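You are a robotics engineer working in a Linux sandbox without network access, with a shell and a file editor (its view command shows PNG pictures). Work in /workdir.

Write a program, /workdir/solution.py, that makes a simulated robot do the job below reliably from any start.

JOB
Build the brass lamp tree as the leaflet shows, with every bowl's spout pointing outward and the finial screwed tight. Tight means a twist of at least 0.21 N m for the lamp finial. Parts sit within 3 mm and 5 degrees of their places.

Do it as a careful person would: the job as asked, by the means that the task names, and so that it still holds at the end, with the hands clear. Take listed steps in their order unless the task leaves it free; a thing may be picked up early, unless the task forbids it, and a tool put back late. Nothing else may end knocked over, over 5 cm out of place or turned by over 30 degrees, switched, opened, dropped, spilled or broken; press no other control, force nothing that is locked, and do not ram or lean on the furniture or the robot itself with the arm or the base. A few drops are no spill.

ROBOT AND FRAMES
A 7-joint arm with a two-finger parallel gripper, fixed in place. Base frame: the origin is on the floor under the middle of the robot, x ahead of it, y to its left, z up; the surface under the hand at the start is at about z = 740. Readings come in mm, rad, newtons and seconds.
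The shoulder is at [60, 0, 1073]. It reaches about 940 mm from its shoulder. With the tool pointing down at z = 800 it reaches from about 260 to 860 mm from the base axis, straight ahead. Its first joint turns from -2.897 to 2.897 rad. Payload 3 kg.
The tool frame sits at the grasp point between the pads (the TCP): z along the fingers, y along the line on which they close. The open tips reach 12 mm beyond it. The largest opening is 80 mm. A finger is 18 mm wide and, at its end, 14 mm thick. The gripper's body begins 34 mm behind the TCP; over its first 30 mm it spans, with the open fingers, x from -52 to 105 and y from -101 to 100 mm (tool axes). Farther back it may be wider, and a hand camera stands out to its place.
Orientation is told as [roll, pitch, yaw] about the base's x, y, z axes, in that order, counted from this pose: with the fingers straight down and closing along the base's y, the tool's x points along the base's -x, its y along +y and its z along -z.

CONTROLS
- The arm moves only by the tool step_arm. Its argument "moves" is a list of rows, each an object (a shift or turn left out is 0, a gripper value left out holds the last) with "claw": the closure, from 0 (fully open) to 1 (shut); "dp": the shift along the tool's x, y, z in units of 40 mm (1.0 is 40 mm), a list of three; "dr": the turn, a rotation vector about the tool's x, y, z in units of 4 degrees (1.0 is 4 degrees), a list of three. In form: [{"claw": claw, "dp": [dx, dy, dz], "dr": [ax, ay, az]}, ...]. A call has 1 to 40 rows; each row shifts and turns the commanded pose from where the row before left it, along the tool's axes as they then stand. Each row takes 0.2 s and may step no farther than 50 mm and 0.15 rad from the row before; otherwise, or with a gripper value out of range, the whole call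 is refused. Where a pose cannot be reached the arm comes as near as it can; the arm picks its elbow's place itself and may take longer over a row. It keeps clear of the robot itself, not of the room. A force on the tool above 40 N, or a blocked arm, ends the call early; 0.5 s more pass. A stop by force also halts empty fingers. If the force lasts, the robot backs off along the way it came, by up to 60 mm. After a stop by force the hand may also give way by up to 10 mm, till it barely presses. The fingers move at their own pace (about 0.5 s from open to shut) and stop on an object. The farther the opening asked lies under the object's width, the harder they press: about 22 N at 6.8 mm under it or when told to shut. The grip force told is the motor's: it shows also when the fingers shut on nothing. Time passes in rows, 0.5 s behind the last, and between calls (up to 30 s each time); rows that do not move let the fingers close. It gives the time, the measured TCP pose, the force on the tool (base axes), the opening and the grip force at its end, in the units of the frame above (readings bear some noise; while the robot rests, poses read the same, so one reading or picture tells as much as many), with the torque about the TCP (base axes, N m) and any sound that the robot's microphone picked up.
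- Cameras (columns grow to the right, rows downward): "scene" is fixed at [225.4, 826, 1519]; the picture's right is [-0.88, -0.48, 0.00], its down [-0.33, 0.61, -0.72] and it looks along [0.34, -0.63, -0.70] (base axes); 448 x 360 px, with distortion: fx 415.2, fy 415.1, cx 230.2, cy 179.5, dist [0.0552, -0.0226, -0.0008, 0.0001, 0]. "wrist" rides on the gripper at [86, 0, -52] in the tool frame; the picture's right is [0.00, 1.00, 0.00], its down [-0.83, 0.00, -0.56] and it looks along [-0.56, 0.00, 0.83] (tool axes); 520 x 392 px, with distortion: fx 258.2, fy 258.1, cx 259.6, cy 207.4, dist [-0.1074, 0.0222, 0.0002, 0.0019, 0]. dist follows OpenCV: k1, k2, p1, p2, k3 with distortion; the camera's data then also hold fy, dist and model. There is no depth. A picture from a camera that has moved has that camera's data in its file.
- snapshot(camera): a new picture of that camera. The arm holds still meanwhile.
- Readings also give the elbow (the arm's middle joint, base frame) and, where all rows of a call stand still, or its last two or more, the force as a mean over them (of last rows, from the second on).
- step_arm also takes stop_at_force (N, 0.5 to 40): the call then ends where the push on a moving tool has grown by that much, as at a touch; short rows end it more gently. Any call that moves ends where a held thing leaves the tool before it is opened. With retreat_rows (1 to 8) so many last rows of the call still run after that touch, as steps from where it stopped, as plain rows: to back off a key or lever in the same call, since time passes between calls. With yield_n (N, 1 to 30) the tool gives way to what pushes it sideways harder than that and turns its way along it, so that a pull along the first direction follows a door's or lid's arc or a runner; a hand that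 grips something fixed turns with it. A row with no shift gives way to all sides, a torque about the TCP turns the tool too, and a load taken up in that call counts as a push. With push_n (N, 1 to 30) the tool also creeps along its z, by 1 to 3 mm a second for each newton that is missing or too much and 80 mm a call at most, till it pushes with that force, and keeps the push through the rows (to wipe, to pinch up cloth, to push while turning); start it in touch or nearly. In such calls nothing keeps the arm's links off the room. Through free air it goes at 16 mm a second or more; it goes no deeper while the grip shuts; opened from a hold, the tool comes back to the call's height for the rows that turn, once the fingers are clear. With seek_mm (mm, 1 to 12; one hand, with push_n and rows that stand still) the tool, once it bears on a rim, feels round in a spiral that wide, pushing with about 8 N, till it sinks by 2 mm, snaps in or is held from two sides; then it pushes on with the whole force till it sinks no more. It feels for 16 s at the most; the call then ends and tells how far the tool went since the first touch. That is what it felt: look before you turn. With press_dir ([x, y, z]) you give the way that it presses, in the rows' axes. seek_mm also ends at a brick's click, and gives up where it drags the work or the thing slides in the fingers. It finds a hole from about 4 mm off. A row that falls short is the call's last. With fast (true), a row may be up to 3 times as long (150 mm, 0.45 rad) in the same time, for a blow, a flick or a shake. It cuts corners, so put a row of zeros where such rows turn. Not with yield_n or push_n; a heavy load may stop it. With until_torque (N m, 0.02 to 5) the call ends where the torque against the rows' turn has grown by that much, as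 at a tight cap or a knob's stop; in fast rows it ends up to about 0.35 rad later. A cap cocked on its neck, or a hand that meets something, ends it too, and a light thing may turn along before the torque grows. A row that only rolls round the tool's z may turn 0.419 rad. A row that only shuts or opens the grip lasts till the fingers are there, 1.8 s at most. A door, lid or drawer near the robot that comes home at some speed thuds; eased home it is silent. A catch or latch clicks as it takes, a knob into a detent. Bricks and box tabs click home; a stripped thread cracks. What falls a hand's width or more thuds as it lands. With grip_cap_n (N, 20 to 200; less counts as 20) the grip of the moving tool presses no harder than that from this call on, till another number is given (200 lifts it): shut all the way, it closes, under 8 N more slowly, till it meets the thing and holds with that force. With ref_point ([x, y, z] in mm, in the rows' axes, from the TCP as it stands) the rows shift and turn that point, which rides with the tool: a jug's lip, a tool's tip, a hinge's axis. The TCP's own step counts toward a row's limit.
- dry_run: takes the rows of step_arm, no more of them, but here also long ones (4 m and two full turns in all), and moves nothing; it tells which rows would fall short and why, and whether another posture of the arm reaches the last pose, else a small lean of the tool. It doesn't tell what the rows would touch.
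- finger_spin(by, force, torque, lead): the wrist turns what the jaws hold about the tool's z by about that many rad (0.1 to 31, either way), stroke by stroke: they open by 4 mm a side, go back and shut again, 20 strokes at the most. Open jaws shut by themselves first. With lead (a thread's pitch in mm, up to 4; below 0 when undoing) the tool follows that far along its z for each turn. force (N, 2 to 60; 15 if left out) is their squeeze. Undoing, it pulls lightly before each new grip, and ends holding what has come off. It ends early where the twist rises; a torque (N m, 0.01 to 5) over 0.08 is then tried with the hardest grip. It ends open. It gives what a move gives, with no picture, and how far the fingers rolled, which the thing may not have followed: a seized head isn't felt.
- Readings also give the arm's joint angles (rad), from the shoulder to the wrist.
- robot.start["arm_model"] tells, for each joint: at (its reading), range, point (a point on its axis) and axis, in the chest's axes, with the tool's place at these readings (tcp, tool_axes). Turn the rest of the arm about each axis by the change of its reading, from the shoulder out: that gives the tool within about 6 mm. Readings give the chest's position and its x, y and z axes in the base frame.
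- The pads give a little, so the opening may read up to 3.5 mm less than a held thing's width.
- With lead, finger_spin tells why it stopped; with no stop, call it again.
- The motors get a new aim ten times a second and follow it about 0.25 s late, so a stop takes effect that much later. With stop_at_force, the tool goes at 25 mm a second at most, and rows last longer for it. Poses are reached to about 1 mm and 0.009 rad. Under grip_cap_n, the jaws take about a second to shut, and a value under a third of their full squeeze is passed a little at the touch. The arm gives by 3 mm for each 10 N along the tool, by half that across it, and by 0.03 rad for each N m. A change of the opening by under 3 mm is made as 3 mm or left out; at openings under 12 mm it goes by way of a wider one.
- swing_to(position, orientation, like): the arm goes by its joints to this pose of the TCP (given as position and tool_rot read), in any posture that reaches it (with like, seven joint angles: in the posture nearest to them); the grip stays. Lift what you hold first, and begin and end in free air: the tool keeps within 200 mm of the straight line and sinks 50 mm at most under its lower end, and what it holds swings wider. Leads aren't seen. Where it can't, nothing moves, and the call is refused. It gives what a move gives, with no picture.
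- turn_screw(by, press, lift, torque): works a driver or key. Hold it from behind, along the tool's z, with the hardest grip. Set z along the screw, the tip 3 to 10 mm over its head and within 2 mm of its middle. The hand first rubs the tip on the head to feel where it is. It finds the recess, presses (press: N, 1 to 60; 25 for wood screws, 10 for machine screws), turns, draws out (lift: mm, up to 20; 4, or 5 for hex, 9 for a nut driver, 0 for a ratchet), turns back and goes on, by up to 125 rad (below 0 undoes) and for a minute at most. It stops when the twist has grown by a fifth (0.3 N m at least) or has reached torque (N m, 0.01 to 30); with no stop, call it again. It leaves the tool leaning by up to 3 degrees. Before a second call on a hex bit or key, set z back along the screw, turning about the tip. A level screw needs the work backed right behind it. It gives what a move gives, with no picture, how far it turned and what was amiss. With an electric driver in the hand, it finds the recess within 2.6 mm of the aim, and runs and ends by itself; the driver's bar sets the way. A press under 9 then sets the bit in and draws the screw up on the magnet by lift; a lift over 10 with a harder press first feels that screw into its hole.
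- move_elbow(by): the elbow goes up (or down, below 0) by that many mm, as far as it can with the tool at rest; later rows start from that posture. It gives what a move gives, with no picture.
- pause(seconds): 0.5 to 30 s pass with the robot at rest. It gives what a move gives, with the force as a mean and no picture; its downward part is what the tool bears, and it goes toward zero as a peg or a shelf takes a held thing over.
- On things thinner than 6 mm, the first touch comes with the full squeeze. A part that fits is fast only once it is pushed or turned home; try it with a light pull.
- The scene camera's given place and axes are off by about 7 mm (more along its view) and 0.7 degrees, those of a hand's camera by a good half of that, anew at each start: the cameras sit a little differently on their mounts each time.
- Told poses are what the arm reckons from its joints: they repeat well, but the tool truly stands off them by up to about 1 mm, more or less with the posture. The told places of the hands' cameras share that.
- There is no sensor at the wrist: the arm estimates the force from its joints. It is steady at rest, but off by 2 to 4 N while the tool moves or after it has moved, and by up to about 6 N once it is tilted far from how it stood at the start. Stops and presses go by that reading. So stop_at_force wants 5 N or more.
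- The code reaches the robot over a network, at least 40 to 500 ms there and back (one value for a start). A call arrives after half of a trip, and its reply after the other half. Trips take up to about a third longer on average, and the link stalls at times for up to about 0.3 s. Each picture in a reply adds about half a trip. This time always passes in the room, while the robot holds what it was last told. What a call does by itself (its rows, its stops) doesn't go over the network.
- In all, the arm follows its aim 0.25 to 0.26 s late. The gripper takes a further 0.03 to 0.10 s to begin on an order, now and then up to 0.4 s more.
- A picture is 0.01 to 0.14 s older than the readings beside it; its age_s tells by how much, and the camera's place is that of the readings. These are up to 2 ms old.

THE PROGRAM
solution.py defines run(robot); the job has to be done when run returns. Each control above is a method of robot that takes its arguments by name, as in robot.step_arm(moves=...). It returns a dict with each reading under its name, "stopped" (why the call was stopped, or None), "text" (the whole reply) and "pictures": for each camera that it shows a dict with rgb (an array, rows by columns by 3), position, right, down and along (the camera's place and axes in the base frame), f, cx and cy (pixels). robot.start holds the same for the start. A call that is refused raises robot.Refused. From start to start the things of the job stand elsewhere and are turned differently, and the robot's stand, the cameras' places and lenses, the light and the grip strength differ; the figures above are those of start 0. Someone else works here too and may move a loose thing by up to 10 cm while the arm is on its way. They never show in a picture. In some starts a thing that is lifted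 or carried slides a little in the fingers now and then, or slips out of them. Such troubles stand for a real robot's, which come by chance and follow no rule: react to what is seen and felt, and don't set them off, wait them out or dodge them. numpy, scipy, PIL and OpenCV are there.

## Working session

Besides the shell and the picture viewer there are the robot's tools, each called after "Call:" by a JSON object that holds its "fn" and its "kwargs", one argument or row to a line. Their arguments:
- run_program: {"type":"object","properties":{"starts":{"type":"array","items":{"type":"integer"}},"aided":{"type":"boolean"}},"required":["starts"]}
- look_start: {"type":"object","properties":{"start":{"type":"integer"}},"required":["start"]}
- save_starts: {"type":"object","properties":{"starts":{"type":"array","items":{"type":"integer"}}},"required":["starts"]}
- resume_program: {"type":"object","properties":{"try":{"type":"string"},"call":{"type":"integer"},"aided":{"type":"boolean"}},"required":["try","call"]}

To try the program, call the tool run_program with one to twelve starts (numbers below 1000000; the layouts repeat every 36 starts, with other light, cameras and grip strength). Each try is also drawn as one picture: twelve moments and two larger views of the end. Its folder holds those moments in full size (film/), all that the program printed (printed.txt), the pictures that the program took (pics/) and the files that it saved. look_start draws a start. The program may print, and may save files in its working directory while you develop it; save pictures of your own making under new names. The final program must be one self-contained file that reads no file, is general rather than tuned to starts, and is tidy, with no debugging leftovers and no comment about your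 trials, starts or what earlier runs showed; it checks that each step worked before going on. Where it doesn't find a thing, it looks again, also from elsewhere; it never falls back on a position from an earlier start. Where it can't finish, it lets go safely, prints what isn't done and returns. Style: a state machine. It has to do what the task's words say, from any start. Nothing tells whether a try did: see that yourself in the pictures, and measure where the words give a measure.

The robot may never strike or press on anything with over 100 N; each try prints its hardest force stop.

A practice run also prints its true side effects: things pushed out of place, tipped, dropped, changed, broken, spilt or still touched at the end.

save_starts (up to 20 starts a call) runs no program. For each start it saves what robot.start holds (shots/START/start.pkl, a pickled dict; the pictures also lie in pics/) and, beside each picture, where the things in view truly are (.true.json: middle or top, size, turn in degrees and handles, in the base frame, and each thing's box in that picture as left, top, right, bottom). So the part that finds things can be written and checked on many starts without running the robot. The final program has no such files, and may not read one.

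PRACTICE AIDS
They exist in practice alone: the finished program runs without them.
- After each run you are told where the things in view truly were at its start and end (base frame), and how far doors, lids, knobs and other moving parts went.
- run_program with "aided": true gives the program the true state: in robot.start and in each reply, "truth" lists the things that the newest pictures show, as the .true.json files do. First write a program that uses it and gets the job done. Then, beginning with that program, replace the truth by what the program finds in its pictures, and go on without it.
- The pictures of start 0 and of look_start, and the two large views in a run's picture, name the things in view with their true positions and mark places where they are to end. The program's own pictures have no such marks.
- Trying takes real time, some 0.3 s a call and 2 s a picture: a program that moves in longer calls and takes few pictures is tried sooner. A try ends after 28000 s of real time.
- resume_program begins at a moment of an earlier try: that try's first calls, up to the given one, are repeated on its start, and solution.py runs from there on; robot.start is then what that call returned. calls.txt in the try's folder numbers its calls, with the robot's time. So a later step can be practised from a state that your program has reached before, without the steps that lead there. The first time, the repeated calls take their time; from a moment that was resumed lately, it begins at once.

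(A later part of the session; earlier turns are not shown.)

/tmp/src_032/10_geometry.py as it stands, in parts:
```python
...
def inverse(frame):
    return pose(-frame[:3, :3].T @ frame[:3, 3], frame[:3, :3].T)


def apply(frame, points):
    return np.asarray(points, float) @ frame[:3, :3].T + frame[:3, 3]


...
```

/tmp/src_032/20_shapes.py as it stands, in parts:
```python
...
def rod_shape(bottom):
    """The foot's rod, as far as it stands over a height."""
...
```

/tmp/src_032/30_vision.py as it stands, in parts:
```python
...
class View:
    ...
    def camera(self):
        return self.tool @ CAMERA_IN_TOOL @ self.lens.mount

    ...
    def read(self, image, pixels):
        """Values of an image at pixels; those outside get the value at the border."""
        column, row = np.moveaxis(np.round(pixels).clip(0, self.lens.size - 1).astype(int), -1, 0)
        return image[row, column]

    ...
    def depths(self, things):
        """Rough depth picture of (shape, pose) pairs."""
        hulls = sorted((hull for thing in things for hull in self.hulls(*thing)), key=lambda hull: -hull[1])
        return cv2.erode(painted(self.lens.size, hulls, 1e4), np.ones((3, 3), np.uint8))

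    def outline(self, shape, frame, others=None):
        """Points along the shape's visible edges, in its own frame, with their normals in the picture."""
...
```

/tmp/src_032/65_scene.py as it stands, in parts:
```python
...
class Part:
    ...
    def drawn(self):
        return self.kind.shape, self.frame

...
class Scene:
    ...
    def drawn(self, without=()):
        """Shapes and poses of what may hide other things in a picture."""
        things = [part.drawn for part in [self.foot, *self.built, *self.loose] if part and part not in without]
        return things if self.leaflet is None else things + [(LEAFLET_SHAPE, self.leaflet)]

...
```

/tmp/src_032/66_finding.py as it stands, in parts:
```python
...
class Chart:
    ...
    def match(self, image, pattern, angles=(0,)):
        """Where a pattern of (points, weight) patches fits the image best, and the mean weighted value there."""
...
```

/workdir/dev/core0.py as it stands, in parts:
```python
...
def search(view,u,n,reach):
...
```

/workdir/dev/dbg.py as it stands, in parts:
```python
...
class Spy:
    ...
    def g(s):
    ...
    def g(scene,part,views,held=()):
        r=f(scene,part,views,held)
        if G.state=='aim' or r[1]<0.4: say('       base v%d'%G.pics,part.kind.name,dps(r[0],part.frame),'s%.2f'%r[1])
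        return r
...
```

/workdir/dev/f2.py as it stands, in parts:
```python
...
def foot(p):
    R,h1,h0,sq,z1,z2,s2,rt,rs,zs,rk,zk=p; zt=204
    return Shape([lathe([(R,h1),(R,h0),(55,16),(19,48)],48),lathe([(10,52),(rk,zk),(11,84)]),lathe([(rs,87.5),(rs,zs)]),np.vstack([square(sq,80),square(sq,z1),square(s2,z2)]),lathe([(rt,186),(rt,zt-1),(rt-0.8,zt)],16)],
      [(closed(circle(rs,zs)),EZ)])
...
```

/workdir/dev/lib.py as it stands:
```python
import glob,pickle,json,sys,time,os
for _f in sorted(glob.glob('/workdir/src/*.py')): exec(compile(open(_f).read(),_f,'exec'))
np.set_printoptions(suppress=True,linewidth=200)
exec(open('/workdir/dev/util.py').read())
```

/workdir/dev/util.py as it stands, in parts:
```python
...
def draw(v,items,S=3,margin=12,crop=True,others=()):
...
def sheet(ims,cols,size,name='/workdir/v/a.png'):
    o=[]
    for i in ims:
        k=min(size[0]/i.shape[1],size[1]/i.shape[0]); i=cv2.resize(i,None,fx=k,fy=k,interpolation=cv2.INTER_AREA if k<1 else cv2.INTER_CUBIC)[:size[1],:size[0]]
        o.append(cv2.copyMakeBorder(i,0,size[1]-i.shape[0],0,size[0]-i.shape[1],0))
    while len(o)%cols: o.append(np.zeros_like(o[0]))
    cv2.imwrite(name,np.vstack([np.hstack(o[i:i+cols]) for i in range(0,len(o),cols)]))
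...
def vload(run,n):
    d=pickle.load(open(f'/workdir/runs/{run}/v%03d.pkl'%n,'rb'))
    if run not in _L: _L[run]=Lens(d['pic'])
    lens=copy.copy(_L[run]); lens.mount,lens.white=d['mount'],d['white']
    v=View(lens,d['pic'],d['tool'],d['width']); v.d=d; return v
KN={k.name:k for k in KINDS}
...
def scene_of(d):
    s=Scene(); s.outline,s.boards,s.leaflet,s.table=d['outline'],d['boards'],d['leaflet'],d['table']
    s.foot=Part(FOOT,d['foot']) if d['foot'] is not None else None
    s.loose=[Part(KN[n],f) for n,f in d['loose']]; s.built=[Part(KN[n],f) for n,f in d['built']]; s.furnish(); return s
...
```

```bash
cd /workdir; python3 - <<'E'
import re,numpy as np
w=lambda a,p=360:(a+p/2)%p-p/2
for line in open('dev/e032.txt'):
    s,*g=[x.split() for x in line.split('|')]; g=[np.array(x,float) for x in g]; s=s[0]
    fx,fy,fa=g[0]; out=[]
    for b,off in ((g[1],0),(g[2],45)):
        b=b.reshape(4,4); c=b[:,:2].mean(0)
        a=w(np.degrees(np.arctan2(*(b[:,:2]-c).T[::-1]))-fa-off,90).mean()
        out.append('turn %+.1f r %.1f off %.1f'%(a,np.linalg.norm(b[:,:2]-c,axis=1).mean(),np.linalg.norm(c-[fx,fy])))
    log=open(f'runs/032_start{s}/log.txt').read().split('\n'); seq=[];last={}
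    for l in log:
        m=re.search(r'lamp v\d+ (brass|copper) bowl True.* x(-?[\d.]+)',l)
        if m: last[m[1][0]]=m[2]
        m=re.match(r'\s*\d+ c\d+ (inspect|screw|adjust)',l)
        if m: seq.append({'inspect':'%s/%s'%(last.get('b'),last.get('c','')),'screw':'SCREW','adjust':'adj'}[m[1]])
    y=[re.search(r' y(-?[\d.]+)',l)[1] for l in log if 'sight_foot v' in l][-1]
    print(s,'true wide',out[0],'| narrow',out[1],'| foot est-true %+.1f |'%w(float(y)-fa,90),*seq)
E
cd dev; W=150 ./lg 032 225 0 1200 | grep "wide cross\|brass bowl True\|inspect\|STOP" | cut -c1-120 | head -50
```

```text
216 true wide turn -0.4 r 92.2 off 0.0 | narrow turn -0.2 r 63.4 off 0.5 | foot est-true +0.3 | None/ -0.5/ -0.5/ -0.4/0.2 SCREW -0.5/0.5
217 true wide turn -0.8 r 92.1 off 0.6 | narrow turn -0.7 r 63.2 off 0.4 | foot est-true +0.7 | None/ -0.5/ adj -0.5/ -0.5/ adj -0.4/0.3 SCREW -0.3/-0.2
218 true wide turn +0.6 r 91.9 off 0.7 | narrow turn -0.1 r 63.3 off 0.5 | foot est-true +1.2 | None/ None/ -0.2/ -0.8/ adj 0.1/ 0.1/ 0.2/-0.2 SCREW 0.4/-0.5
220 true wide turn +0.5 r 92.0 off 0.5 | narrow turn -0.3 r 63.2 off 0.0 | foot est-true +1.6 | None/ -1.2/ adj 0.2/ 0.1/ 0.0/-0.7 SCREW SCREW -0.1/-0.6 adj 0.1/-1.6
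221 true wide turn -0.5 r 91.7 off 0.5 | narrow turn +0.0 r 63.1 off 0.2 | foot est-true +0.2 | None/ -0.2/ adj -0.1/0.5 SCREW 0.2/0.2
225 true wide turn -1.6 r 91.9 off 0.9 | narrow turn -0.2 r 63.2 off 0.5 | foot est-true -0.5 | None/ -0.6/ -0.8/0.5 SCREW -1.0/1.0
228 true wide turn -0.3 r 91.8 off 0.7 | narrow turn -0.2 r 63.3 off 0.6 | foot est-true +0.6 | None/ 0.3/ -0.2/ adj adj -0.1/0.2 SCREW SCREW 0.1/0.6
229 true wide turn -0.0 r 92.2 off 0.7 | narrow turn -0.8 r 63.1 off 0.6 | foot est-true +0.4 | None/ 0.4/ adj 0.3/-0.4 SCREW SCREW 0.2/-0.9
241 true wide turn +0.3 r 91.8 off 0.5 | narrow turn +0.7 r 62.9 off 0.4 | foot est-true +0.7 | None/ -0.2/ 0.0/0.4 SCREW -0.0/0.3
243 true wide turn -0.1 r 92.0 off 0.5 | narrow turn -0.9 r 63.2 off 0.4 | foot est-true +0.5 | None/ 0.0/ -0.0/-1.0 SCREW SCREW -0.1/-1.2
247 true wide turn +0.5 r 92.0 off 0.4 | narrow turn +0.8 r 63.3 off 0.2 | foot est-true +0.6 | None/ -0.0/ -0.2/0.5 SCREW -0.2/0.2
249 true wide turn -0.9 r 91.9 off 1.0 | narrow turn -1.3 r 63.5 off 0.7 | foot est-true -0.5 | None/ -0.0/ 0.1/-0.3 adj 0.1/-0.1 SCREW 0.1/-0.3
 98 c52 examine v19-20 cpu5 wide cross [705.7 417.2 755.3 y25.3 t0.0@-121] s0.59
 274 c132 choose v cpu5 wide cross [705.7 417.2 755.3 y25.3 t0.0@-121] cost 2.7 L50/0 w28 own 0.0 to lamp
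 settle v43 wide cross d[-0.5 0.1 0.9] r[-0. 0. -0.1] s0.61
 STOP step_arm c157 stopped in row 24: touch [-0.2, -0.8, -3.2]
 STOP step_arm c158 stopped in row 5: touch [0.1, -0.2, -1.8]
 lamp v46 wide cross True [0. 0. 0.] t0.0 y-0.2 s0.56
 358 c162 inspect v47-48 cpu1 
 base v51 wide cross d[-0.5 0.1 0.4] r[0.1 0.1 0.1] s0.72
 lamp v52 brass bowl True [0. 0. 0.] t0.0 y-0.3 x-0.0 s0.62
 base v55 wide cross d[-0.5 -0.5 0.1] r[0.1 0.1 0.4] s0.65
 lamp v56 brass bowl True [0. 0. 0.] t0.0 y-0.1 x0.0 s0.38
 base v59 wide cross d[ 1.3 -0. 0.3] r[ 0.2 -0. -0.7] s0.66
 STOP step_arm c250 stopped in row 7: touch [-1.1, -0.6, -1.3]
 lamp v60 brass bowl True [0. 0. 0.] t0.0 y-0.0 x0.0 s0.48
 base v63 wide cross d[ 0.5 -0.7 0.2] r[-0. 0.1 0.2] s0.72
 lamp v64 brass bowl True [0. 0. 0.] t0.0 y-0.1 x0.2 s0.21
 lamp v66 brass bowl True [0. 0. 0.] t0.0 y-0.6 x-0.6 s0.60
 lamp v66 brass bowl True [0. 0. 0.] t0.0 y0.7 x-0.6 s0.51
 lamp v66 brass bowl True [0. 0. 0.] t0.0 y-1.0 x-0.6 s0.66
 lamp v66 brass bowl True [0. 0. 0.] t0.0 y-0.2 x-0.6 s0.66
 571 c281 inspect v65-66 cpu2 
 lamp v92 brass bowl True [0. 0. 0.] t0.0 y-0.1 x-0.8 s0.53
 lamp v92 brass bowl True [0. 0. 0.] t0.0 y1.5 x-0.8 s0.62
 lamp v92 brass bowl True [0. 0. 0.] t0.0 y-0.8 x-0.8 s0.54
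 lamp v92 brass bowl True [0. 0. 0.] t0.0 y0.6 x-0.8 s0.59
 871 c438 inspect v91-92 cpu4 
 STOP finger_spin c482 the twist at the wrist rose to the torque asked for [1.2, -0.1, -1.5]
 lamp v103 brass bowl True [0. 0. 0.] t0.0 y-0.1 x-1.0 s0.51
 lamp v103 brass bowl True [0. 0. 0.] t0.0 y1.4 x-1.0 s0.61
 lamp v103 brass bowl True [0. 0. 0.] t0.0 y-0.2 x-1.0 s0.50
 lamp v103 brass bowl True [0. 0. 0.] t0.0 y0.4 x-1.0 s0.63
1144 c491 inspect v102-103 cpu3 
```

```bash
cd /workdir/dev; cat > /tmp/t7.py <<'E'
exec(open('lib.py').read())
ims=[]
for run,ns in (('032_start220',(95,)),('032_start217',(54,55))):
  for n in ns:
    v=vload(run,n); sc=scene_of(v.d['scene']); it=[]
    if v.d['held']: it.append((KN[v.d['held'][0]].shape,v.tool@v.d['held'][1]))
    if n==95:
        it.append((rod_shape(116),sc.foot.frame)); print('rod points',len(v.outline(rod_shape(116),sc.foot.frame,v.depths([*sc.drawn([sc.foot]),it[0]]))[0]), 'eye',apply(inverse(sc.foot.frame),v.camera[:3,3]).round())
    ims.append(draw(v,it,S=2,crop=False))
sheet(ims,3,(640,482))
E
python3 /tmp/t7.py
```

```text
rod points 19 eye [ 44. -41. 354.]
```

View /workdir/v/a.png

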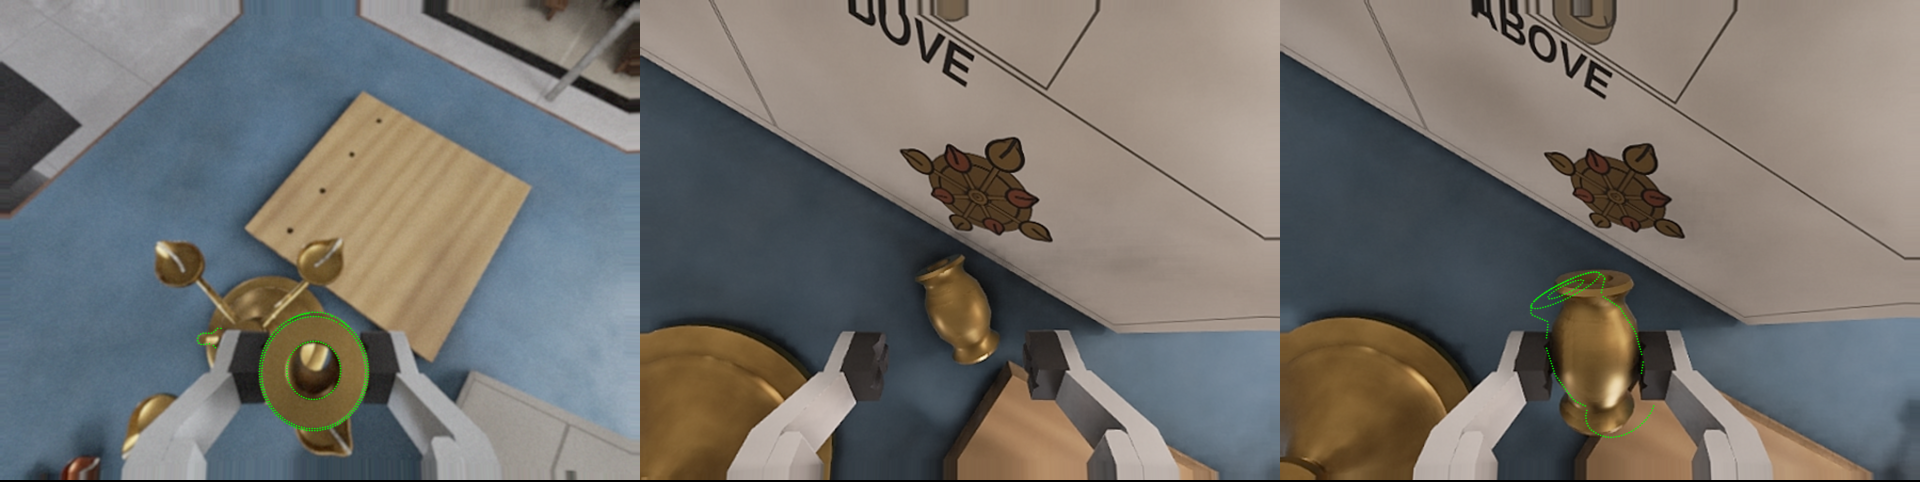

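```bash
cd /workdir; ls; wc -l src/*.py
```

```text
dev
pics
runs
scenes
shots
solution.py
src
start0
tab.py
tab2.py
v
    13 src/00_head.py
    75 src/10_geometry.py
   164 src/20_shapes.py
   121 src/25_kinds.py
   243 src/30_vision.py
   148 src/50_arm.py
   112 src/60_room.py
   185 src/65_scene.py
   311 src/66_finding.py
   249 src/70_travel.py
   219 src/75_planner.py
   514 src/80_builder.py
  2354 total
```

```bash
cd /workdir; cat src/80_builder.py
```

```text
# --------------------------------------------------------------------------
# The job, as a state machine. Each state is a method that returns the next state.
# --------------------------------------------------------------------------
SURVEY = [(450, 0, 80), (450, -45, 80), (760, -39, 70), (760, -13, 70), (760, 13, 70), (760, 39, 70), (450, 45, 80)]
SPOUT_ERROR = 2.5 * DEG     # a bowl that is turned by more than this is put right
RING_ERROR = 1.3            # and so is a cross whose play has let its rings stray by more than this
TIGHT, FIRM, TUG = 0.23, 0.26, 0.4      # N m: the least twist to be felt at the finial, the first asked, and the last
SHORT_SPIN = 1.5            # rad; longer spins on a finial that is home would walk the lamp out of the fingers
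TIME_LIMIT = 5400.0         # s


class GiveUp(Exception):
    """A step has failed too often."""


class Builder:
    def __init__(self, robot):
        self.arm, self.scene = Arm(robot), Scene()
        self.pilot = Pilot(self.arm, self.scene)
        self.planner = Planner(self.pilot)
        camera = robot.start['pictures']['scene']
        watched = camera['position'] + camera['along'] * (self.scene.table - camera['position'][2]) / camera['along'][2]
        self.ahead = heading(watched - self.arm.joints.shoulder)
        self.tries = collections.Counter()
        self.finger_views = []
        self.views, self.searched = [], []      # the newest pictures of the table; the spots looked at closely
        self.misses = 0                         # how many of those spots held no part
        self.roomy = set()                      # parts that the lamp will not hem in
        self.inspected = self.twist_felt = self.screwed = self.tight = False
        self.move = self.place = None           # the move under way, and where it ends
        self.taken, self.width = np.eye(4), 0   # the tool's pose as it took the part, and the opening since
        self.slide = 0.0                        # how high over its place the part is let go

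    def run(self):
        state = self.calibrate
        try:
            while state:
                if self.arm.clock > TIME_LIMIT:
                    raise GiveUp('as it takes too long')
                try:
                    state = state()
                except (Trouble, self.arm.robot.Refused) as trouble:
                    self.count('getting on after "%s"' % trouble, 8)
                    state = self.recover
        except GiveUp as reason:
            self.give_up(reason)

    def count(self, step, most):
        """Counts the tries at a step while the lamp stays as it is."""
        key = step, len(self.scene.built)
        self.tries[key] += 1
        if self.tries[key] > most:
            raise GiveUp(step)
        return self.tries[key]

    def tried(self, step):
        return self.tries[step, len(self.scene.built)]

    @property
    def lenience(self):
        """The errors that are put right are well within the job's limits, so the demand may ease with each try."""
        return 1 + self.tried('putting a part right') / 6

    def over_table(self, reach, bearing):
        return self.arm.joints.shoulder * [1, 1, 0] + level(self.ahead + bearing) * reach + EZ * self.scene.table

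    # ---- finding things

    def calibrate(self):
        """Finds how the camera sits on the hand, from pictures of the fingers."""
        arm, views = self.arm, []
        self.scene.furnish()
        self.pilot.go(shifted(arm.aim, EZ * max(self.scene.table + 305 - arm.aim[2, 3], 0)), step=30, rest=0)
        self.pilot.reach_pose(hand(self.over_table(330, 0) + 270 * EZ, self.ahead + np.pi, 20 * DEG))
        for width in (15, 45, WIDEST):
            arm.grip(width)
            views.insert(0, arm.look())
        calibrate(arm.lens, views, reaches=(20, 16, 12, 8, 6, 4, 3, 2, 1.5))
        self.finger_views = views
        return self.survey

    def survey(self):
        """Looks over the whole table, each time from other places."""
        scene, again = self.scene, self.count('finding all parts', 10) - 1
        self.views, self.searched, self.misses, self.inspected, self.roomy = [], [], 0, False, set()
        self.arm.grip(WIDEST)
        for reach, bearing, slope in SURVEY:
            bearing = (bearing + (0, 12, -12)[again % 3]) * DEG
            target = self.over_table(reach - 50 * (again % 2), bearing)
            with contextlib.suppress(Unreachable):
                self.pilot.reach_pose(looking(target, 410, self.ahead + bearing + np.pi, slope * DEG))
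                self.views.append(self.arm.look())
        find_furniture(scene, self.views)
        if scene.built:
            lamp = [scene.foot, *scene.built]
            self.views += self.pilot.views_of(4, scene.foot.frame[:3, 3], (300, 340), (40, 48, 56), lamp)
        scene.loose = [part for part in scene.loose if is_there(scene, self.views, part)]
        return self.examine if scene.built else self.sight_foot

    def sight_foot(self):
        """Finds the foot exactly, first from above and then from lower down, and the turn of its square rod."""
        scene, views = self.scene, []

        def view_of_rod(distances, slopes, unlike, **options):
            rod = apply(scene.foot.frame, 140 * EZ)
            view = self.pilot.view_of(rod, distances, slopes, unlike, [scene.foot], **options)
            if fit(FOOT_SHAPE, scene.foot.frame, [view], (3, 3, 2, 0.3, 0.3, 0.05))[1] < SEEN:
                raise Trouble('the foot is not where it was')
            return view

        view_of_rod((240, 270), (62, 70), ())
        for _ in range(3):
            views.append(view_of_rod((170, 200), (42, 35, 50), views))
        foot = fit(FOOT_SHAPE, scene.foot.frame, views, (3, 3, 2, 0.05, 0.05, 0.05))[0]
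        foot, support = best_fit(rod_shape(SHOULDER), [foot @ spin(angle * DEG) for angle in range(0, 90, 6)], views,
                                 (0.5, 0.5, 0.1, 0.02, 0.02, 5), (3, 2, 1.5))
        if support < SEEN:
            raise Trouble('the rod is not where the foot is')
        upright = pose(foot[:3, 3]) @ spin(heading(foot[:3, 0]))
        scene.stand_foot(calibrate(self.arm.lens, self.finger_views, views, upright))
        for _ in range(3):
            corners, views = heading(scene.foot.frame[:3, 0]) + np.arange(45, 360, 90) * DEG, []
            for _ in corners:
                views.append(view_of_rod((135, 155, 180), (33, 40, 47), views, sides=corners))
            angle = np.median([rod_turn(view, scene.foot.frame) for view in views])
            scene.foot.frame = scene.foot.frame @ spin(angle)
            if abs(angle) < 2 * DEG:
                break
        return self.examine

    def examine(self):
        """Takes a close look at the nearest thing that is not yet known."""
        scene = self.scene
        wanted = [kind for kind in KINDS if len(scene.all_of(kind)) < kind.count]
        found = sightings(scene, self.views, wanted, self.searched)
        scene.unknown = scene.blocks(found)
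        if not found or self.misses > 8:
            return self.survey if wanted and self.tried('finding all parts') < 3 else self.choose
        spot, kinds = min(found, key=lambda sighting: np.linalg.norm(sighting[0] - self.arm.tool[:3, 3]))
        distances = (210, 260) if isinstance(kinds[0], Cross) else (150, 190, 240)
        self.searched.append(spot)
        self.arm.grip(WIDEST)
        part = None
        with contextlib.suppress(Unreachable):
            views = [self.pilot.view_of(spot, distances, (75, 85, 62, 50))]
            for slopes in (45, 55, 38, 70), (38, 45, 55, 70):
                views.append(self.pilot.view_of(spot, distances, slopes, views))
                part, sure = identify(scene, views, spot, kinds)
                if sure:
                    break
        if part:
            scene.loose.append(part)
        self.misses += not part
        return self.examine

    def lose(self, part, view):
        """A part is not where it was thought to be: the search begins with this view."""
        self.count('keeping track of the ' + part.kind.name, 10)
        self.inspected &= part not in self.scene.built
        self.scene.forget(part)
        self.views, self.searched, self.misses = [view], [], 0
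        return self.examine

    # ---- bringing a part to its place

    def choose(self):
        """Decides what to do next. Before the lamp grows, it clears away the parts that the lamp would hem in."""
        scene, kind = self.scene, self.scene.next_kind()
        if scene.built and not self.inspected:
            return self.inspect
        if kind is None:
            return self.finish if self.screwed else self.check_finial
        nearest_first = sorted(scene.loose, key=lambda part: np.linalg.norm(part.middle - scene.foot.middle))
        for part in nearest_first:
            if part.kind is not kind and part not in self.roomy and self.tried('moving parts aside') < 12:
                self.move = self.planner.clearing(part)
                if self.move:
                    self.count('moving parts aside', 12)
                    return self.pick
                self.roomy.add(part)
        parts = sorted((part for part in nearest_first if part.kind is kind),
                       key=lambda part: (not scene.under_lamp(part.middle), -tilt(part.frame)))
        if not parts:
            return self.survey
        self.count('mounting the ' + kind.name, 14)
        self.move = next(filter(None, map(self.planner.next_move, parts)), None)
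        if not self.move:
            scene.loose = [part for part in scene.loose if part not in parts]
            raise Trouble('there is no way to take the ' + kind.name)
        return self.pick

    def pick(self):
        """Looks at the part once more from just above, and closes the fingers on it."""
        arm, pilot, scene, part, hold = self.arm, self.pilot, self.scene, self.move.part, self.move.hold
        tool = part.frame @ hold.tool
        out = pilot.way_out(tool, scene.built)
        self.planner.used.append(tool)
        arm.grip(pilot.opening(tool, hold.width, part))
        pilot.reach_pose(shifted(tool, out * APPROACH))
        view = arm.look()
        seen = settle(scene, part.kind, part.frame, [view], (2, 2, 0.3, 1, 1, 1), 0, [part])
        shift = seen.middle - part.middle
        if seen.support < SEEN or np.linalg.norm(shift) > 4 or part.kind.turned_by(seen.frame, part.frame) > 10 * DEG:
            return self.lose(part, view)
        part.frame = shifted(part.frame, shift * [1, 1, 0]) if isinstance(part.kind, Bowl) else seen.frame
        tool = shifted(tool, shift * [1, 1, 0])
        strays = scene.blocks(sightings(scene, [view], [BRASS, COPPER], self.searched))
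        blocked = np.isinf(crowding(strays, sweep([tool], out * APPROACH), hand_boxes(arm.width))[0])
        if blocked and not self.tried('finding strays'):
            self.count('finding strays', 1)
            return self.survey
        pilot.go(shifted(tool, out * 28), step=15, rest=0)
        arm.home_in(shifted(tool, out * 28))
        if arm.line(shifted(arm.aim, -out * 28), step=5, stop_at_force=12) or gap(arm.tool, tool)[0] < 3:
            arm.grip(0)
        if arm.claw < 1 or not max(hold.width - 14, 3) < arm.width < hold.width + 5:
            arm.grip(view.width)
            pilot.go(shifted(tool, out * APPROACH))
            return self.lose(part, arm.look())
        pilot.held, pilot.grip, self.taken, self.width = part, inverse(arm.tool) @ part.frame, arm.tool, arm.width
        if part in scene.built:
            return self.adjust
        scene.forget(part)
        pilot.go(shifted(arm.aim, out * (APPROACH + 10)), step=12)
        self.feel(arm.look(), 0.7)
        return self.carry

    def feel(self, view, sag):
        """Finds how the part sits between the fingers, and tells whether it has slid in them.
        If their opening has changed, only a very good fit will do."""
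        pilot, kind = self.pilot, self.pilot.held.kind
        if pilot.dropped():
            raise Trouble('the %s has slipped out' % kind.name)
        frame, support = find_in_fingers(kind, pilot.grip, view, sag)
        if support < (SEEN if abs(view.width - self.width) < 2 else 0.55):
            raise Trouble('the %s has turned in the fingers' % kind.name)
        distance, angle = gap(view.tool @ pilot.grip @ pose(kind.shape.middle), frame @ pose(kind.shape.middle))
        pilot.grip, self.width = inverse(view.tool) @ frame, view.width
        return distance > 2.5 or angle > 5 * DEG

    def carry(self):
        """Takes the part to the best of its places for the way it sits in the fingers."""
        pilot, part = self.pilot, self.pilot.held
        hold = Grasp(inverse(pilot.grip), self.arm.width + 1, 0)
        spots = self.scene.free_spots(part, pilot.joints.shoulder)
        for places in [self.move.places] + [self.planner.table_places(part, spot, part.frame) for spot in spots]:
            cost, slides = self.planner.placing(part, places, [hold], self.scene.built)
            if np.isfinite(cost.min()):
                self.place, self.slide = places[cost.argmin()], slides.flat[cost.argmin()]
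                pilot.reach_pose(self.tool_at(self.place.entry + (25 if self.place.base else APPROACH)))
                return self.aim
        raise Trouble('there is no place for the ' + part.kind.name)

    def tool_at(self, height):
        """The tool's pose with the held part so high over its place."""
        return shifted(self.place.frame, height * EZ) @ inverse(self.pilot.grip)

    def aim(self):
        """Looks at the part, and at what is to take it."""
        scene, kind = self.scene, self.pilot.held.kind
        self.count('aiming the ' + kind.name, 20)
        if self.place.base:
            self.place = min(self.move.places, key=lambda place: sum(gap(place.frame, self.place.frame)))
            self.pilot.go(self.lookout(), step=12)
        view, place = self.arm.look(), self.place
        if self.feel(view, 2):
            return self.carry
        if place.base:
            find = find_rod if place.base is scene.foot else find_cross
            base, support = find(scene, place.base, [view], [(kind.shape, view.tool @ self.pilot.grip)])
            if support < 0.22:
                raise Trouble('the %s is not where it was' % place.base.kind.name)
            self.place = place._replace(frame=base @ inverse(place.base.frame) @ place.frame)
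            if isinstance(kind, Bowl) and support > 0.45:
                scene.turn_cross(place.base, base)
                self.move = self.move._replace(places=self.planner.targets(kind, scene.built))
        return self.lower

    def lookout(self):
        """A pose near the way in from which the camera sees it past the held part; the rod, from the side."""
        pilot, place, on_rod = self.pilot, self.place, self.place.base is self.scene.foot
        mouth = apply(place.base.frame, ROD_TOP * EZ) if on_rod else apply(place.frame, PEG * EZ)
        points = mouth + np.vstack([circle(4, 0, 6), circle(4, -12 * on_rod, 6)])
        over, view = self.tool_at(place.entry + 25), self.finger_views[0].at_width(self.arm.width)
        free = view.free([(pilot.held.kind.shape, view.tool @ pilot.grip)])
        shifts = [level(side * DEG) * reach for reach in (15, 30, 45, 60, 75) for side in range(0, 360, 30)]
        for tool in [over] + [shifted(over, shift) for shift in shifts]:
            aslant = not on_rod or unit(apply(tool, CAMERA_IN_TOOL[:3, 3]) - mouth)[2] < np.cos(20 * DEG)
            shown = view.read(free, view.project(apply(view.tool @ inverse(tool), points))[0]).all()
            if aslant and shown and pilot.goes_straight(tool):
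                return tool
        return over

    def lower(self):
        """Lowers the part by feel. One that catches seeks its way in; failing that, it is lifted and aimed again."""
        arm, place, kind = self.arm, self.place, self.pilot.held.kind
        down = max(3, place.entry - 27)     # from here on, nothing is left to catch on
        if not arm.home_in(self.tool_at(place.entry + 5)):
            raise Trouble('the arm was stopped on its way')
        self.sink()
        if place.base and self.short_by() > max(down, place.entry - 5):
            arm.seek(4)
            self.sink()
        for twist in (4, -8) if isinstance(kind, Cross) and place.base else ():
            if down < self.short_by() < place.entry - 5:
                self.pilot.go(turned(shifted(arm.aim, 6 * EZ), twist * DEG * EZ, place.frame[:3, 3]), step=6)
                self.sink()
        if self.pilot.dropped():
            raise Trouble('the %s has slipped out' % kind.name)
        if place.base and self.short_by() > down:
            self.pilot.go(shifted(arm.aim, EZ * (place.entry + 20 - self.short_by())), step=10)
            if self.count('putting in the ' + kind.name, 9) % 3 == 0:
                raise Trouble('the %s does not go in' % kind.name)
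            return self.aim
        if place.base and isinstance(kind, Bowl):
            self.straighten(place.base)
        return self.release

    def sink(self):
        """Goes down until the part is in its place, or until a touch keeps it from getting any farther."""
        before = np.inf
        while self.short_by() < before - 3:
            before = self.short_by()
            goal = shifted(self.arm.aim, EZ * (self.slide - before))
            if self.arm.line(goal, step=2.5 if before < 25 else 4, stop_at_force=9):
                break

    def short_by(self):
        return (self.arm.tool @ self.pilot.grip - self.place.frame)[2, 3]

    def straighten(self, cross):
        """With a held bowl in one of its rings, draws a cross to the middle of its play on the rod."""
        vector, pivot = -self.scene.turn_of(cross) * EZ, cross.frame[:3, 3]
        if abs(vector[2]) * cross.kind.span > 0.6 and not self.scene.clamped:
            self.arm.home_in(turned(self.arm.tool, vector, pivot))
            self.place = self.place._replace(frame=turned(self.place.frame, vector, pivot))
            self.scene.turn_cross(cross, turned(cross.frame, vector, pivot))

    def adjust(self):
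        """Puts right a part that is held where it sits on the lamp: down in its seat, with its spout outward."""
        arm, pilot, scene, part = self.arm, self.pilot, self.scene, self.pilot.held
        self.feel(arm.look(), 0.7)
        part.frame = arm.tool @ pilot.grip
        self.place = scene.seat_of(part)
        if scene.is_seated(part):
            pilot.go(turned(arm.aim, -scene.turn_of(part) * EZ, part.frame[:3, 3]), step=8, about=pilot.grip[:3, 3])
        else:
            arm.line(self.tool_at(0), step=3, about=pilot.grip[:3, 3], stop_at_force=14)
        scene.forget(part)
        if isinstance(part.kind, Bowl):
            self.straighten(self.place.base)
        return self.release

    def release(self):
        arm, pilot, part = self.arm, self.pilot, self.pilot.held
        out = pilot.way_out(arm.aim, self.scene.built) * APPROACH
        arm.grip(pilot.opening(arm.aim, arm.width + 2, part))
        pilot.held, part.frame = None, self.place.frame
        (self.scene.built if self.place.base else self.scene.loose).append(part)
        if self.place.base:
            part.frame = self.scene.in_seat(part)
        pilot.go(shifted(arm.aim, out), step=10)
        return self.check_lamp if self.place.base else self.check_table

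    def check_table(self):
        """Looks whether the part has come to rest on the table as it should."""
        part, view = self.move.part, self.arm.look()
        self.roomy.discard(part)
        seen = settle(self.scene, part.kind, part.frame, [view], (2, 2, 0.3, 2, 2, 4), without=[part])
        at_rest = np.abs(part.kind.tilts - tilt(seen.frame)).min() < 0.1
        if seen.support < 0.5 or np.linalg.norm(seen.middle - part.middle) > 4 or not at_rest:
            return self.lose(part, view)
        part.frame = seen.frame
        return self.choose

    def check_lamp(self):
        """Looks whether the part sits in its seat. After a cross's last bowl, the whole lamp is due for a look."""
        part = self.move.part
        if isinstance(part.kind, Bowl) and self.scene.next_kind() is not part.kind:
            self.inspected = False
        return self.look_over(part, [self.arm.look()]) or self.choose

    def look_over(self, part, views):
        """The state that puts right what is amiss with a part of the lamp, or None. Closer views settle a doubt."""
        scene, is_bowl = self.scene, isinstance(part.kind, Bowl)
        for closer in False, True:
            if closer:
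                distances, slopes = ((150, 190), (68, 60, 78, 50)) if is_bowl else ((190, 230), (40, 50, 32, 60))
                views = self.pilot.views_of(2, part.middle, distances, slopes, [part])
            shown = find_on_lamp(scene, part, views)
            askew = is_bowl and abs(scene.turn_of(part)) > SPOUT_ERROR * self.lenience
            if shown and scene.is_seated(part) and not askew:
                return None
        return self.put_right([part]) if shown else self.lose(part, views[0])

    def put_right(self, parts):
        """Chooses the easiest of some parts to be taken hold of and adjusted."""
        self.count('putting a part right', 10)
        self.move = min(filter(None, map(self.planner.adjusting, parts)), key=lambda move: move.cost, default=None)
        if not self.move:
            raise Trouble('there is no way to put the %s right' % parts[0].kind.name)
        return self.pick

    # ---- finishing

    def inspect(self):
        """Looks over all the rings and bowls of the lamp, and at how its crosses stand."""
        scene = self.scene
        self.count('inspecting the lamp', 14)
        self.arm.grip(WIDEST)
        top = apply(scene.foot.frame, EZ * (max(part.frame[2, 3] for part in scene.built) - scene.table - 20))
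        views = self.pilot.views_of(2, top, (230, 260), (78, 70, 85), scene.built + [scene.foot])
        find_lamp(scene, views)
        tiers = [(cross, kind) for cross in scene.built for kind in (BRASS, COPPER) if cross.kind is kind.cross]
        for cross, kind in tiers:
            frame, support = find_cross(scene, cross, views)
            if support > SEEN:
                scene.turn_cross(cross, frame)
            if len(scene.all_of(kind)) < kind.count:
                unlisted = [Part(kind, seat.frame) for seat in scene.seats(kind, scene.built)]
                scene.built += [part for part in unlisted if is_there(scene, views, part)
                                and find_on_lamp(scene, part, views) and part.support > 0.45]
            bowls = [part for part in scene.built if part.kind is kind]
            for bowl in bowls:
                state = self.look_over(bowl, views)
                if state:
                    return state
            stray = abs(scene.turn_of(cross)) * cross.kind.span
            if len(bowls) == kind.count and not scene.clamped and stray > RING_ERROR * self.lenience:
                return self.put_right(bowls)
        self.inspected = True
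        return self.choose

    def check_finial(self):
        """Looks from two sides how far down the finial is. It is tight once it is home and its twist has been felt."""
        scene, finial = self.scene, self.scene.all_of(FINIAL)[0]
        views = self.pilot.views_of(2, finial.middle, (150, 190), (35, 45, 55), [finial])
        find_lamp(scene, views)
        if not find_on_lamp(scene, finial, views):
            return self.lose(finial, views[0])
        self.tight = self.twist_felt and not self.turns_left(finial)
        if not self.tight and self.tried('screwing down the finial') < 7:
            return self.screw
        self.screwed, self.inspected = True, False
        return self.choose

    def turns_left(self, finial):
        """How many turns the finial stands over its home; none if that is too little to be seen."""
        height = finial.frame[2, 3] - self.scene.table - FINIAL_HOME
        return min(round(height / THREAD_PITCH), FINIAL_TURNS) if height > 1.5 else 0

    def screw(self):
        """Takes the finial from above, with the palm just clear of its tip, spins it down and twists it tight."""
        arm, pilot, scene, finial = self.arm, self.pilot, self.scene, self.scene.all_of(FINIAL)[0]
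        twist = FIRM if self.count('screwing down the finial', 7) == 1 else TIGHT
        tools = np.array([hand(apply(finial.frame, 20 * EZ), side * DEG) for side in range(0, 360, 10)])
        angles, cost = pilot.postures(tools, scene.obstacles([finial]), 55 * EZ)
        best = np.argmin(cost + np.abs(angles[:, 6] - arm.joints.middle_roll))
        arm.grip(44)
        pilot.reach(shifted(tools[best], 55 * EZ), angles[best])
        view = arm.look()
        find_lamp(scene, [view])
        frame, support = fit(FINIAL.shape, finial.frame, [view], (2, 2, 0.2, 0.1, 0.1, 0.1),
                             others=scene.drawn([finial]))
        tool = pose(apply(frame if support > SEEN else finial.frame, 20 * EZ), tools[best][:3, :3])
        arm.home_in(shifted(tool, 25 * EZ))
        if not arm.line(shifted(arm.aim, -25 * EZ), step=5, stop_at_force=12) and gap(arm.tool, tool)[0] > 4:
            raise Trouble('the fingers do not get round the finial')
        scene.clamped, self.twist_felt, left = True, False, 2 * np.pi * self.turns_left(finial)
        for _ in range(5):
            if left > SHORT_SPIN / 2:
                left -= arm.spin(min(left, 13), TUG)[0]
        if any(arm.spin(SHORT_SPIN, twist)[1] for _ in range(5)):
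            arm.spin(SHORT_SPIN, TUG)
            arm.spin(SHORT_SPIN, TUG)
            self.twist_felt = True
        arm.grip(44)
        pilot.go(shifted(arm.aim, 55 * EZ), step=10)
        return self.check_finial

    def finish(self):
        self.pilot.reach_pose(hand(self.over_table(350, 0) + 320 * EZ, self.ahead + np.pi))
        print('The lamp tree is built,', 'and its finial is tight.' if self.tight else 'but its finial is not tight.')

    # ---- troubles

    def recover(self):
        """Sets down what is held, gets the hand into free air, and takes stock."""
        self.let_go()
        return self.survey if self.finger_views else self.calibrate

    def let_go(self):
        """Leaves a held part on the lamp if it sits there, else on a free spot of the table, and lifts the hand."""
        arm, pilot, scene = self.arm, self.pilot, self.scene
        if pilot.held and not pilot.dropped():
            if pilot.held not in scene.built:
                pilot.rise()
                pilot.set_down(self.taken)
            arm.grip(arm.width + 12)
        pilot.held = None
        pilot.rise()

    def give_up(self, reason):
        with contextlib.suppress(Trouble, self.arm.robot.Refused):
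            self.let_go()
        missing = [(kind.count - sum(part.kind is kind for part in self.scene.built), kind.name) for kind in KINDS]
        print('Not finished: gave up %s.' % reason)
        print('Not mounted:', ', '.join('%d x %s' % item for item in missing if item[0]) or 'nothing')
        if not self.tight:
            print('The finial is not screwed tight.')


def run(robot):
    Builder(robot).run()
```

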